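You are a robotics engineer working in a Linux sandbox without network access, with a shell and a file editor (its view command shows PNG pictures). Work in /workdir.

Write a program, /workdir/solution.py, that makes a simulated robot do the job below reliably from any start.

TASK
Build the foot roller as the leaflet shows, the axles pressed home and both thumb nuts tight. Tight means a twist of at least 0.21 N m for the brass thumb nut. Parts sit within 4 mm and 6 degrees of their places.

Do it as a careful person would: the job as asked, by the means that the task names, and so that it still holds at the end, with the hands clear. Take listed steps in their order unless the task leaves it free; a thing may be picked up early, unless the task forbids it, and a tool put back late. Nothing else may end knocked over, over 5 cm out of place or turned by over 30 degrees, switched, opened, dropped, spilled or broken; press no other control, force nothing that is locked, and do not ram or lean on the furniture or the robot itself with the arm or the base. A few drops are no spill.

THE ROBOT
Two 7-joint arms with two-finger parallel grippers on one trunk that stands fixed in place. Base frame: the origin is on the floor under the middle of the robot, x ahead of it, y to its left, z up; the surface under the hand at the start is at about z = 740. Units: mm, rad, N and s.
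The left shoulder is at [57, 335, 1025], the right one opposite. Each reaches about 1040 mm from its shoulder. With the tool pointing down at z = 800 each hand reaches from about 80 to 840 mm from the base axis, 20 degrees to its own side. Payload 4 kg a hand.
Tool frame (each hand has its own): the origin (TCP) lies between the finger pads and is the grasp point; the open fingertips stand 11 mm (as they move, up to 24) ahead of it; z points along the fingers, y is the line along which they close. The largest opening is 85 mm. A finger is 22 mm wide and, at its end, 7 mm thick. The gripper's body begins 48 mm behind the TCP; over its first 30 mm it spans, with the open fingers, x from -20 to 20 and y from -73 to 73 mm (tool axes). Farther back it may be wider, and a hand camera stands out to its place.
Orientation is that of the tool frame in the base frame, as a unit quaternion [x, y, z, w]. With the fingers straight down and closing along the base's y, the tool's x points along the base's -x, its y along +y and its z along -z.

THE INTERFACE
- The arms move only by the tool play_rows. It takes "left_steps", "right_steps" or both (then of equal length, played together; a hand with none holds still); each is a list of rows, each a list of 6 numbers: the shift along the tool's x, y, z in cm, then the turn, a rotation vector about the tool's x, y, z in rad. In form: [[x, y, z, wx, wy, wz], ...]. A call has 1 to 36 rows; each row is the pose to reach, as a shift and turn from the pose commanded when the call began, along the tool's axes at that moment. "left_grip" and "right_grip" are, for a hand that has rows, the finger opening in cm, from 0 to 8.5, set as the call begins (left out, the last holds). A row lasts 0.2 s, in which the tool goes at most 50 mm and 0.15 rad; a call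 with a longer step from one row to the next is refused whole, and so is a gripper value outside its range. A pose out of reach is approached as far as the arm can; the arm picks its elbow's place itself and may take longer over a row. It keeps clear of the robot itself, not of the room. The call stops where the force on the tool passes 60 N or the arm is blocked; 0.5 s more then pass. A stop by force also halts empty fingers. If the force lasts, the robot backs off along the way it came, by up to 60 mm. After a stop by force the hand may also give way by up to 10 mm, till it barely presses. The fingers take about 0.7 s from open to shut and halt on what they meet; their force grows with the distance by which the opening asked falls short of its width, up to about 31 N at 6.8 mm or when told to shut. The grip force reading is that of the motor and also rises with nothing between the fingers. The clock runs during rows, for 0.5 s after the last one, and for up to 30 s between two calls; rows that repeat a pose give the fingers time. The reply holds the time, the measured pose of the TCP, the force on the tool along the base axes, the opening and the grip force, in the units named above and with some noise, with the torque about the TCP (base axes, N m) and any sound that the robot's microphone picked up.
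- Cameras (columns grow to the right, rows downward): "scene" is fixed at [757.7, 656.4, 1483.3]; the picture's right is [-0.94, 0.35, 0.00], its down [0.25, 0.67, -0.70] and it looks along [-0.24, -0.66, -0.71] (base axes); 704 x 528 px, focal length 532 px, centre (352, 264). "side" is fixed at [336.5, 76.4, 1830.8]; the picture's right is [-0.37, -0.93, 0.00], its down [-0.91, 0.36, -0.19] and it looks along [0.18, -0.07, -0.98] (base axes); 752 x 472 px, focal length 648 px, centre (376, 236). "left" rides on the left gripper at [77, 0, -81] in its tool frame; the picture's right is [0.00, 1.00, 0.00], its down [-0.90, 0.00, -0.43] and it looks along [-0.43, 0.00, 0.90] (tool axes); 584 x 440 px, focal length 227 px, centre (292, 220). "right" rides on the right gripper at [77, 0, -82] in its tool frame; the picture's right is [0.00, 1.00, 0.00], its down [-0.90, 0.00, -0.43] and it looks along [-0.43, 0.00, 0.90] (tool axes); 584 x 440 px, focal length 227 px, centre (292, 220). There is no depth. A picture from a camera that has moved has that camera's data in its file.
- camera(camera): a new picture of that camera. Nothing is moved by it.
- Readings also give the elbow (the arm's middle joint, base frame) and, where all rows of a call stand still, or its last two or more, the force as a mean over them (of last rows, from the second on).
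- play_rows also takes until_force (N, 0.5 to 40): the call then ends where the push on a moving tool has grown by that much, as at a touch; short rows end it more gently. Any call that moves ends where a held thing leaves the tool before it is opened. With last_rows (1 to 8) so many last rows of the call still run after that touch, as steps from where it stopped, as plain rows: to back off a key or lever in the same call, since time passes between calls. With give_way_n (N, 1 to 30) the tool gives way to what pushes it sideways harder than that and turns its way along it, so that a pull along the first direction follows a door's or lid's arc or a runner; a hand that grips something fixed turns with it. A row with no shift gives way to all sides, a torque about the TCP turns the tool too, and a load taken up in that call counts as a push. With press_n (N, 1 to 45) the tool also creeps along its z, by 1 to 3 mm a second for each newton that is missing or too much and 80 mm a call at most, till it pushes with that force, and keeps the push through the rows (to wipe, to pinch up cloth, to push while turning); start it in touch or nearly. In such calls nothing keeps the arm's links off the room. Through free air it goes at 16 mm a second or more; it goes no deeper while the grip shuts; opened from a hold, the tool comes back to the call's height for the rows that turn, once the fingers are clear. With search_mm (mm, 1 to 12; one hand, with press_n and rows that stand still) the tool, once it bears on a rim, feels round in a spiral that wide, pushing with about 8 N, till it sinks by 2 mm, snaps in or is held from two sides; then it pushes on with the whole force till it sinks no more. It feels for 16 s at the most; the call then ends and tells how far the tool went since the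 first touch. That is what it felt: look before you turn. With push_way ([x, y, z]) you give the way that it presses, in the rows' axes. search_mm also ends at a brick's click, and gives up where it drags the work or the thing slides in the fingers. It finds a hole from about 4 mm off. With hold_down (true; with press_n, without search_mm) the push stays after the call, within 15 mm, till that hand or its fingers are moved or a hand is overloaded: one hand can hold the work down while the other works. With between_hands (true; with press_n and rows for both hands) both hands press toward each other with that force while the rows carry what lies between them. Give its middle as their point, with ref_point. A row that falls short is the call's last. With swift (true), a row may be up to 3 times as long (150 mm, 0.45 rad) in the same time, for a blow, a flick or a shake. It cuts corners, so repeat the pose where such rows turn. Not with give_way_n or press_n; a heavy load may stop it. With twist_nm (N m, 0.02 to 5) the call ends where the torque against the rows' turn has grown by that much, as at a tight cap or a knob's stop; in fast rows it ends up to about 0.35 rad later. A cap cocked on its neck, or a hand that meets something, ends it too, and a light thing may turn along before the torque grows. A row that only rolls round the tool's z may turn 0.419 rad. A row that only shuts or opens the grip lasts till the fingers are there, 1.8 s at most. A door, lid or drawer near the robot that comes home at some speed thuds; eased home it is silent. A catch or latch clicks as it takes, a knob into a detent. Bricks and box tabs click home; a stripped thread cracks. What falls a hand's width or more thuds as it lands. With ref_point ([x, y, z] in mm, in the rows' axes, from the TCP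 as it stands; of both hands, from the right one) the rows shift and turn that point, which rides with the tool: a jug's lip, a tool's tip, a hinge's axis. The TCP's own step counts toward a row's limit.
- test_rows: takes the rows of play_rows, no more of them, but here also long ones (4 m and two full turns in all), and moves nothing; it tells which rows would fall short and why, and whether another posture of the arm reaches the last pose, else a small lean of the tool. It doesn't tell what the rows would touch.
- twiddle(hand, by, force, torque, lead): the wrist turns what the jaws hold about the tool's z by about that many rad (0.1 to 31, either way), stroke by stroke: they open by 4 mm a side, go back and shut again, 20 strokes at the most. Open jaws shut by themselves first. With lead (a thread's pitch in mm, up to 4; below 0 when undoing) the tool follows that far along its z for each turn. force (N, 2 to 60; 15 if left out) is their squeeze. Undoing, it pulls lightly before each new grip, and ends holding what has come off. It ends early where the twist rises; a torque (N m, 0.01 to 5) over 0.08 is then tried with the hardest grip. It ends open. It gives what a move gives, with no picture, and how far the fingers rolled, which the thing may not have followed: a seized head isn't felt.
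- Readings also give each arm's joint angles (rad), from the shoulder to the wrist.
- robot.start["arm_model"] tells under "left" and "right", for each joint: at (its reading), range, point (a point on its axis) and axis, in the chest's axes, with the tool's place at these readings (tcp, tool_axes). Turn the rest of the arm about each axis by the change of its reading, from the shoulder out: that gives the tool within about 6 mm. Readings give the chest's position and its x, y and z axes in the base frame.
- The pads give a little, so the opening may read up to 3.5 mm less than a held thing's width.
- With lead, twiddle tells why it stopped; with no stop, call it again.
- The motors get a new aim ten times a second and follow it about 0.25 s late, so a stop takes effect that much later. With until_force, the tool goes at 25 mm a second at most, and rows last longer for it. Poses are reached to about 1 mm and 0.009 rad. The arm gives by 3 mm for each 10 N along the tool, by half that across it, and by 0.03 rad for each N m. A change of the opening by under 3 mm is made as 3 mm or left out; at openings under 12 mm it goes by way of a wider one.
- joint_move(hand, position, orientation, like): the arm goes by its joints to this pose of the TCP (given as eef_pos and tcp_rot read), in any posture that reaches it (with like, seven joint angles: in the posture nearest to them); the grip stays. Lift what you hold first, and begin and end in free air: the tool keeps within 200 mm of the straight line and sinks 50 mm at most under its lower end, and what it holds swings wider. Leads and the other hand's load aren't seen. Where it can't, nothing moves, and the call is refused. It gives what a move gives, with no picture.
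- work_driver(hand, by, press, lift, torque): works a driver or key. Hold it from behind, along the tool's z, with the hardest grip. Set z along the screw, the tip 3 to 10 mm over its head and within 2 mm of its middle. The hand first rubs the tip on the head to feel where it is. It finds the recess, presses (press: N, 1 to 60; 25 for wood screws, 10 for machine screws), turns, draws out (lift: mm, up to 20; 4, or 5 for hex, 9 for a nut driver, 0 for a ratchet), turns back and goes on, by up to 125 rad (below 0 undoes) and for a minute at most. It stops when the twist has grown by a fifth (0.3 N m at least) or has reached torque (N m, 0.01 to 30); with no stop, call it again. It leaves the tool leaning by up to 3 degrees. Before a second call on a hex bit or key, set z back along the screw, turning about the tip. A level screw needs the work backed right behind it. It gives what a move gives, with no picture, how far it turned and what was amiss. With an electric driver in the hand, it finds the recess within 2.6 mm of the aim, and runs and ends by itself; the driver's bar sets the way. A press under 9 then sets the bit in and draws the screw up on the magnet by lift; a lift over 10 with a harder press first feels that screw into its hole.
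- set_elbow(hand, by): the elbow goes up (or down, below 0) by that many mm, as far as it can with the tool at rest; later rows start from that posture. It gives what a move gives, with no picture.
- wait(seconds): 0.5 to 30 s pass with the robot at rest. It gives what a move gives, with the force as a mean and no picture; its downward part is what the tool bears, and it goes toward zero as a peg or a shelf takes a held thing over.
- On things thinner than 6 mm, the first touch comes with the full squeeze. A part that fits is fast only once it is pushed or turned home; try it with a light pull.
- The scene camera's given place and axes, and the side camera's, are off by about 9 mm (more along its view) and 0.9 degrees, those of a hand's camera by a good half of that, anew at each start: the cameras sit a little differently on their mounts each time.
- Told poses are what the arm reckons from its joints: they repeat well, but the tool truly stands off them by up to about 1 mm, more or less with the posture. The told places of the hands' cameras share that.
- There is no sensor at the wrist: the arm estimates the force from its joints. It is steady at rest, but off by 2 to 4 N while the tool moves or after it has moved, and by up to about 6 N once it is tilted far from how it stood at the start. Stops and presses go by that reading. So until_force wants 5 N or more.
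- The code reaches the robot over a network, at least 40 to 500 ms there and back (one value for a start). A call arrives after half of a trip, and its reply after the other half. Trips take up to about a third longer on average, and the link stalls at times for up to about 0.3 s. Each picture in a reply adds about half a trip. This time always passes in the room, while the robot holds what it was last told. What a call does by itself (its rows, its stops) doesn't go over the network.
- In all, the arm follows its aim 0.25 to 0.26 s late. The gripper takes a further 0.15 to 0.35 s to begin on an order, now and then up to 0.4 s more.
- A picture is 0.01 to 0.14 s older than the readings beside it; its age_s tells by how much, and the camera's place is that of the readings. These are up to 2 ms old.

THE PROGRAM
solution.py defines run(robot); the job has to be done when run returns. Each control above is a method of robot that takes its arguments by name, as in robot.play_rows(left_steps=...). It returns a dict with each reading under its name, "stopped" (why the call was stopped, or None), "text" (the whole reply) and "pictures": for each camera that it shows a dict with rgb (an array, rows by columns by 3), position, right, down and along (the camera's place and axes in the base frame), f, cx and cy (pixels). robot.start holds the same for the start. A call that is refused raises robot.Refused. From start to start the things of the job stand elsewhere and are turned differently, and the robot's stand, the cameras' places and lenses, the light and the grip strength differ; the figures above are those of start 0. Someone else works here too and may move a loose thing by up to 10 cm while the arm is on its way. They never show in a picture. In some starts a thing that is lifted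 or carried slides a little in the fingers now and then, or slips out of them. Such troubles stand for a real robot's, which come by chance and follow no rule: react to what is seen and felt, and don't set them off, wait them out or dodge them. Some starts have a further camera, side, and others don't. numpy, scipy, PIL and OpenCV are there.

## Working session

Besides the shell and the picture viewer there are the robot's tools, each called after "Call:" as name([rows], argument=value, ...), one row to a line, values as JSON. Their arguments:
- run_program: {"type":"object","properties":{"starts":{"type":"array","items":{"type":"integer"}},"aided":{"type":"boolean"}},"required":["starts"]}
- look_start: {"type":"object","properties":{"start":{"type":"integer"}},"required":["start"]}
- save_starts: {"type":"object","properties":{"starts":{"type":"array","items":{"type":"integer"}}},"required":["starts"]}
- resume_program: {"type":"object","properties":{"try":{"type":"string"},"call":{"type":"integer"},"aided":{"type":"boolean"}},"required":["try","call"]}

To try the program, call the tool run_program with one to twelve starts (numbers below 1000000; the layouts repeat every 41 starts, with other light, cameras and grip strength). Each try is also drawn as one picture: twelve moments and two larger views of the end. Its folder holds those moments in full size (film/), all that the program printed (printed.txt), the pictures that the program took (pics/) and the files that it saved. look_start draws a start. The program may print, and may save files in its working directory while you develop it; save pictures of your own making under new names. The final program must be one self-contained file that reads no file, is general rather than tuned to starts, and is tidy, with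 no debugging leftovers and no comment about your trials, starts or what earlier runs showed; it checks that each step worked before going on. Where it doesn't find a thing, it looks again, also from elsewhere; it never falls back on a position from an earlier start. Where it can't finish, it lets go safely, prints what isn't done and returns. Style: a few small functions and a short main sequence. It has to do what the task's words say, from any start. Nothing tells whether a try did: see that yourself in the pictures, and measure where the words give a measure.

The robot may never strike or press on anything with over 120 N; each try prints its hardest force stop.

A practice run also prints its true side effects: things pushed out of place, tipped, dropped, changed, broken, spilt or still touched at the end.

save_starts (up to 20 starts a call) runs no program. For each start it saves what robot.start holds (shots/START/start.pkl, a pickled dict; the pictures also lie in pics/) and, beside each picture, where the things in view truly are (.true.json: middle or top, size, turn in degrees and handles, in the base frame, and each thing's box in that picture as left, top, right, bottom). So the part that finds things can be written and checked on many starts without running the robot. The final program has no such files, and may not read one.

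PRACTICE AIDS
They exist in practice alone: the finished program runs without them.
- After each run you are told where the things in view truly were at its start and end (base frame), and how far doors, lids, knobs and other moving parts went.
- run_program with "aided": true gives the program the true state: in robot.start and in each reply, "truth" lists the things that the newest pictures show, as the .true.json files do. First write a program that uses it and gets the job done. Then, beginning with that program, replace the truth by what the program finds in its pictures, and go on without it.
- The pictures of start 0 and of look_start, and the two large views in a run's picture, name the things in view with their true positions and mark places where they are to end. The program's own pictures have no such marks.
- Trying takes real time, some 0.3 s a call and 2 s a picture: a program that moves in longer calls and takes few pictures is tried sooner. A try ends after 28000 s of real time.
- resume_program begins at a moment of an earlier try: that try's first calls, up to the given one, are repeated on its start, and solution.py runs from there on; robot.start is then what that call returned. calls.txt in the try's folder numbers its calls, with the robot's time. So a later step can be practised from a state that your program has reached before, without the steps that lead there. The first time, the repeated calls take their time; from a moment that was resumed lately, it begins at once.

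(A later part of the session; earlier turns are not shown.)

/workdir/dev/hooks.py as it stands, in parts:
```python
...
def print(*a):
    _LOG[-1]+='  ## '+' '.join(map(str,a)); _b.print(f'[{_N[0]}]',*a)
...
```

Call:
resume_program(try="027_start74", call=720, aided=true)

```text
start 74: the program ran to its end; ended at 2165 s after 202 calls; force stops 0; side effects: none; picture: runs/029_start74/film.png
truly, at the start (base frame, mm): foot roller frame middle [565.0, -85.0, 817.0], turned -82.0 degrees; wooden side bar middle [461.0, -100.0, 748.0], turned -75.0 degrees; pale ribbed roller middle [493.0, 115.0, 767.0], turned 28.0 degrees; pale ribbed roller middle [697.0, 104.0, 767.0], turned -171.0 degrees; pale ribbed roller middle [683.0, -104.0, 767.0], turned -38.0 degrees; pale ribbed roller middle [413.0, 241.0, 767.0], turned -85.0 degrees; dark knobbed roller middle [536.0, 258.0, 767.0], turned -146.0 degrees; dark knobbed roller middle [644.0, 235.0, 767.0], turned -47.0 degrees; dark knobbed roller middle [363.0, 307.0, 767.0], turned -52.0 degrees; dark knobbed roller middle [419.0, 92.0, 767.0], turned -100.0 degrees; red fluted roller middle [671.0, -418.0, 758.0], turned -160.0 degrees; red fluted roller middle [575.0, -258.0, 758.0], turned 138.0 degrees; red fluted roller middle [868.0, -326.0, 758.0], turned -17.0 degrees; steel axle middle [708.0, -300.0, 812.0], turned -172.0 degrees; steel axle middle [715.0, -349.0, 812.0], turned -172.0 degrees; steel axle middle [723.0, -399.0, 812.0], turned -172.0 degrees
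truly, at the end (base frame, mm): foot roller frame middle [570.0, -83.0, 817.0], turned -84.0 degrees; wooden side bar middle [570.0, -83.0, 875.0], turned -83.0 degrees; pale ribbed roller middle [559.0, 9.0, 785.0], turned 5.0 degrees; pale ribbed roller middle [580.0, -176.0, 839.0], turned 178.0 degrees; pale ribbed roller middle [579.0, -177.0, 785.0], turned -81.0 degrees; pale ribbed roller middle [560.0, 10.0, 839.0], turned -107.0 degrees; dark knobbed roller middle [575.0, -130.0, 785.0], turned 143.0 degrees; dark knobbed roller middle [564.0, -36.0, 785.0], turned -100.0 degrees; dark knobbed roller middle [564.0, -36.0, 839.0], turned -113.0 degrees; dark knobbed roller middle [575.0, -130.0, 839.0], turned -145.0 degrees; red fluted roller middle [570.0, -83.0, 776.0], turned -60.0 degrees; red fluted roller middle [569.0, -83.0, 812.0], turned -88.0 degrees; red fluted roller middle [570.0, -83.0, 847.0], turned 67.0 degrees; steel axle middle [575.0, -130.0, 813.0], turned -91.0 degrees; steel axle middle [564.0, -37.0, 813.0], turned -99.0 degrees; steel axle middle [570.0, -83.0, 813.0], turned -142.0 degrees
snap left a [ 5.577e+02  1.010e+01  9.110e+02 -3.738e+00 -7.000e-03]
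left gripped 24.7 [(0.3, True), (0.34, False), (0.3, True), (0.34, True), (0.38, False), (0.34, False), (0.3, True), (0.34, True), (0.38, True), (0.42, True), (0.46, True), (0.5, False), (0.46, True), (0.5, True), (0.54, False), (0.5, True)]
snap left b [ 5.583e+02  1.050e+01  9.109e+02 -3.743e+00 -8.000e-03]
left open 0.0 [(0.1, False), (0.06, True), (0.1, False), (0.06, True), (0.1, False), (0.06, True), (0.1, False), (0.06, False), (0.02, True), (0.06, True)]
touch False [ 5.822e+02 -1.760e+02  9.110e+02  3.000e-01  0.000e+00]
snap right a [ 5.823e+02 -1.760e+02  9.115e+02  2.970e-01  1.000e-03]
right gripped 24.8 [(0.3, True), (0.34, False), (0.3, False), (0.26, False), (0.22, True), (0.26, False), (0.22, False), (0.18, True), (0.22, True), (0.26, False), (0.22, False), (0.18, True), (0.22, True), (0.26, False), (0.22, False), (0.18, True)]
snap right b [ 5.813e+02 -1.757e+02  9.119e+02  2.970e-01  0.000e+00]
right open 0.1 [(0.1, True), (0.14, False), (0.1, False), (0.06, True), (0.1, False), (0.06, True), (0.1, True), (0.14, False), (0.1, False), (0.06, False)]
```

```bash
cd /workdir && cp dev/solution_027.py solution.py && cmp solution.py runs/027_start73/solution.py && echo restored; ls runs/029*; find . -name "probe_*.png" | head
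```

```text
restored
calls.txt
film
film.png
pics
printed.txt
probe_left_a.png
probe_left_b.png
probe_right_a.png
probe_right_b.png
solution.py
./runs/029_start74/probe_right_b.png
./runs/029_start74/probe_left_b.png
./runs/029_start74/probe_right_a.png
./runs/029_start74/probe_left_a.png
```

```bash
cd /workdir && cmp solution.py runs/027_start73/solution.py && echo same && python - <<'EOF'
import cv2,numpy as np
d='runs/029_start74/'
rows=[]
for s in ('left','right'):
    ims=[cv2.imread(f'{d}probe_{s}_{k}.png')[205:325,222:362] for k in 'ab']
    rows.append(np.hstack([cv2.resize(cv2.convertScaleAbs(i,alpha=1.7),None,fx=5,fy=5,interpolation=cv2.INTER_CUBIC) for i in ims]))
cv2.imwrite('dev/v3.jpg',np.vstack(rows))
EOF
sed -n '721,$p' runs/029_start74/calls.txt | awk '{printf "%s:%s ",$1,$2} $4=="camera"{print "CAM"}'
```

```text
same
721:1849.9 722:1850.2 CAM
723:1852.2 724:1854.2 725:1855.7 726:1856.8 727:1858.2 728:1860.7 729:1862.0 730:1863.3 731:1864.8 732:1866.6 733:1868.3 734:1869.5 735:1871.0 736:1873.7 737:1875.2 738:1876.6 739:1878.1 740:1880.7 741:1882.0 742:1883.3 743:1884.8 744:1887.3 745:1888.6 746:1890.0 747:1891.3 748:1893.1 749:1894.5 750:1895.5 751:1896.9 752:1898.8 753:1900.1 754:1901.3 755:1902.8 756:1904.6 757:1905.9 758:1907.0 759:1908.8 760:1910.7 761:1912.0 762:1913.1 763:1914.5 764:1916.4 765:1917.7 766:1918.9 767:1920.2 768:1923.1 769:1924.4 770:1925.9 771:1927.3 772:1929.5 773:1930.8 774:1932.1 775:1933.6 776:1935.5 777:1936.8 778:1938.0 779:1939.5 780:1941.6 781:1942.9 782:1944.3 783:1945.8 784:1947.9 785:1949.2 786:1950.3 787:1951.4 788:1951.6 CAM
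789:1953.8 790:1955.3 791:1956.6 792:1957.5 793:1960.2 794:1961.5 795:1963.1 796:1964.3 797:1966.4 798:1968.4 799:1970.3 800:1971.4 801:1973.5 802:1975.6 803:1977.8 804:1979.1 805:1979.9 806:1980.8 807:1982.7 808:1983.8 809:1984.8 810:1985.7 811:1986.9 812:1988.0 813:1991.1 814:1992.6 815:1997.3 816:1999.8 817:2002.7 818:2003.8 819:2005.1 820:2007.2 821:2011.0 822:2012.2 823:2014.7 824:2015.8 825:2017.7 826:2018.8 827:2021.7 828:2023.7 829:2026.8 830:2027.0 CAM
831:2028.2 832:2029.2 833:2029.9 834:2030.8 835:2032.4 836:2033.7 837:2036.7 838:2038.0 839:2039.4 840:2040.7 841:2043.2 842:2044.5 843:2045.9 844:2047.2 845:2049.7 846:2051.2 847:2052.5 848:2054.1 849:2055.2 850:2056.5 851:2057.4 852:2058.7 853:2061.3 854:2062.6 855:2063.9 856:2065.5 857:2068.0 858:2069.3 859:2070.6 860:2071.9 861:2072.9 862:2074.4 863:2075.3 864:2076.7 865:2078.0 866:2079.4 867:2080.3 868:2081.7 869:2084.6 870:2085.9 871:2087.2 872:2088.7 873:2091.2 874:2092.5 875:2093.9 876:2095.2 877:2096.2 878:2097.7 879:2098.7 880:2100.0 881:2101.3 882:2102.8 883:2103.8 884:2105.5 885:2108.0 886:2109.4 887:2110.7 888:2112.0 889:2114.5 890:2115.9 891:2117.2 892:2118.5 893:2119.6 894:2120.9 895:2121.8 896:2122.9 897:2123.2 CAM
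898:2125.3 899:2126.4 900:2128.5 901:2129.8 902:2132.8 903:2134.1 904:2135.3 905:2136.3 906:2139.2 907:2140.6 908:2141.8 909:2142.7 910:2143.9 911:2144.8 912:2146.9 913:2148.3 914:2150.4 915:2151.7 916:2153.8 917:2155.2 918:2156.2 919:2157.1 920:2159.4 921:2160.3 922:2164.6 
```

View /workdir/dev/v3.jpg

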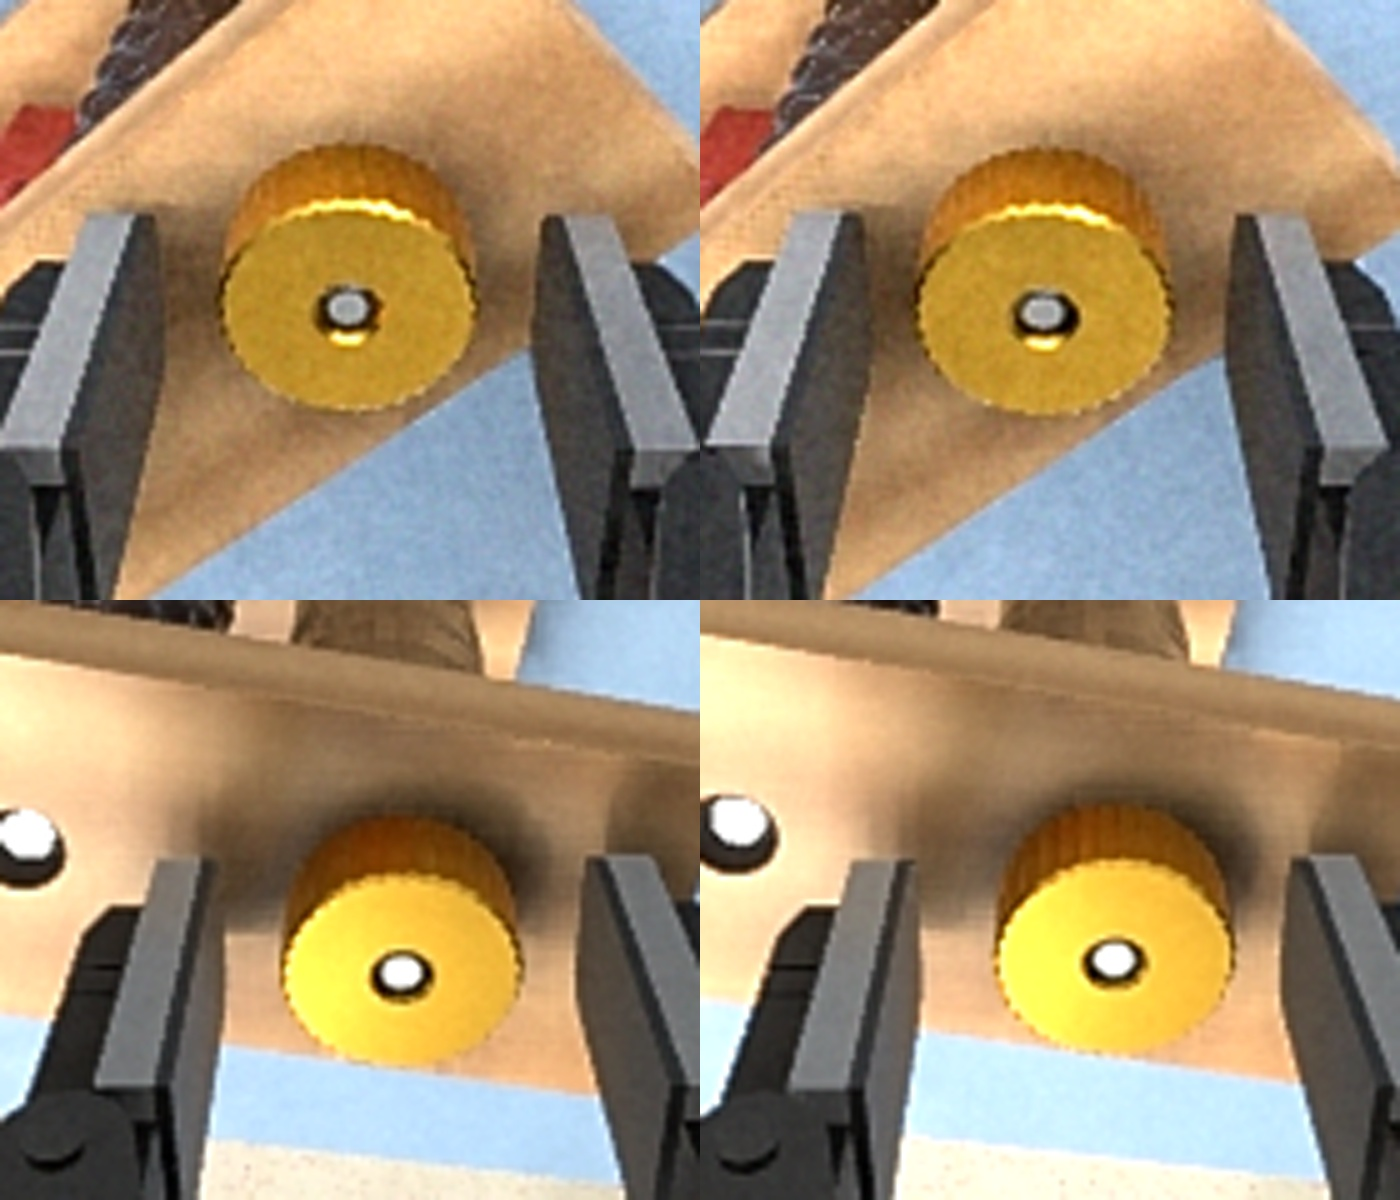

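```bash
cd /workdir && python - <<'EOF'
import cv2,numpy as np
d='runs/029_start74/'; Z=10
for s in ('left','right'):
    for k in 'ab':
        im=cv2.resize(cv2.imread(f'{d}probe_{s}_{k}.png')[205:325,222:362].astype(np.float32),None,fx=Z,fy=Z,interpolation=cv2.INTER_CUBIC)
        guess={'lefta':(346,308),'leftb':(344,311),'righta':(402,371),'rightb':(414,359)}[s+k]
        gx,gy=np.array(guess)*2
        yy,xx=np.mgrid[:im.shape[0],:im.shape[1]]; r=np.hypot(xx-gx,yy-gy)
        b=im[...,0]; w=np.clip(b-0.6*b[r<30].max(),0,None)*(r<55)
        stud=np.array([(xx*w).sum(),(yy*w).sum()])/w.sum()
        y=im[...,1]-im[...,0]; top=np.median(y[(r>90)&(r<150)])
        out=[]
        for f in (0.74,0.8,0.86):
            m=cv2.morphologyEx(((y>f*top)&(r<300)).astype(np.uint8),cv2.MORPH_OPEN,np.ones((25,25),np.uint8))
            c=max(cv2.findContours(m,cv2.RETR_EXTERNAL,cv2.CHAIN_APPROX_NONE)[0],key=cv2.contourArea)
            (cx,cy),ax,_=cv2.fitEllipse(c)
            out.append(round((stud[1]-cy)/(max(ax)/30*np.sin(np.radians(39))),2))
        print(s,k,'stud over nut top, mm (+ common offset):',out)
EOF
cmp solution.py runs/027_start80/solution.py && echo "solution.py = tested file"
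```

```text
left a stud over nut top, mm (+ common offset): [np.float64(3.81), np.float64(3.26), np.float64(2.73)]
left b stud over nut top, mm (+ common offset): [np.float64(3.76), np.float64(3.09), np.float64(2.46)]
right a stud over nut top, mm (+ common offset): [np.float64(0.43), np.float64(0.35), np.float64(0.17)]
right b stud over nut top, mm (+ common offset): [np.float64(0.41), np.float64(0.33), np.float64(0.15)]
solution.py = tested file
```

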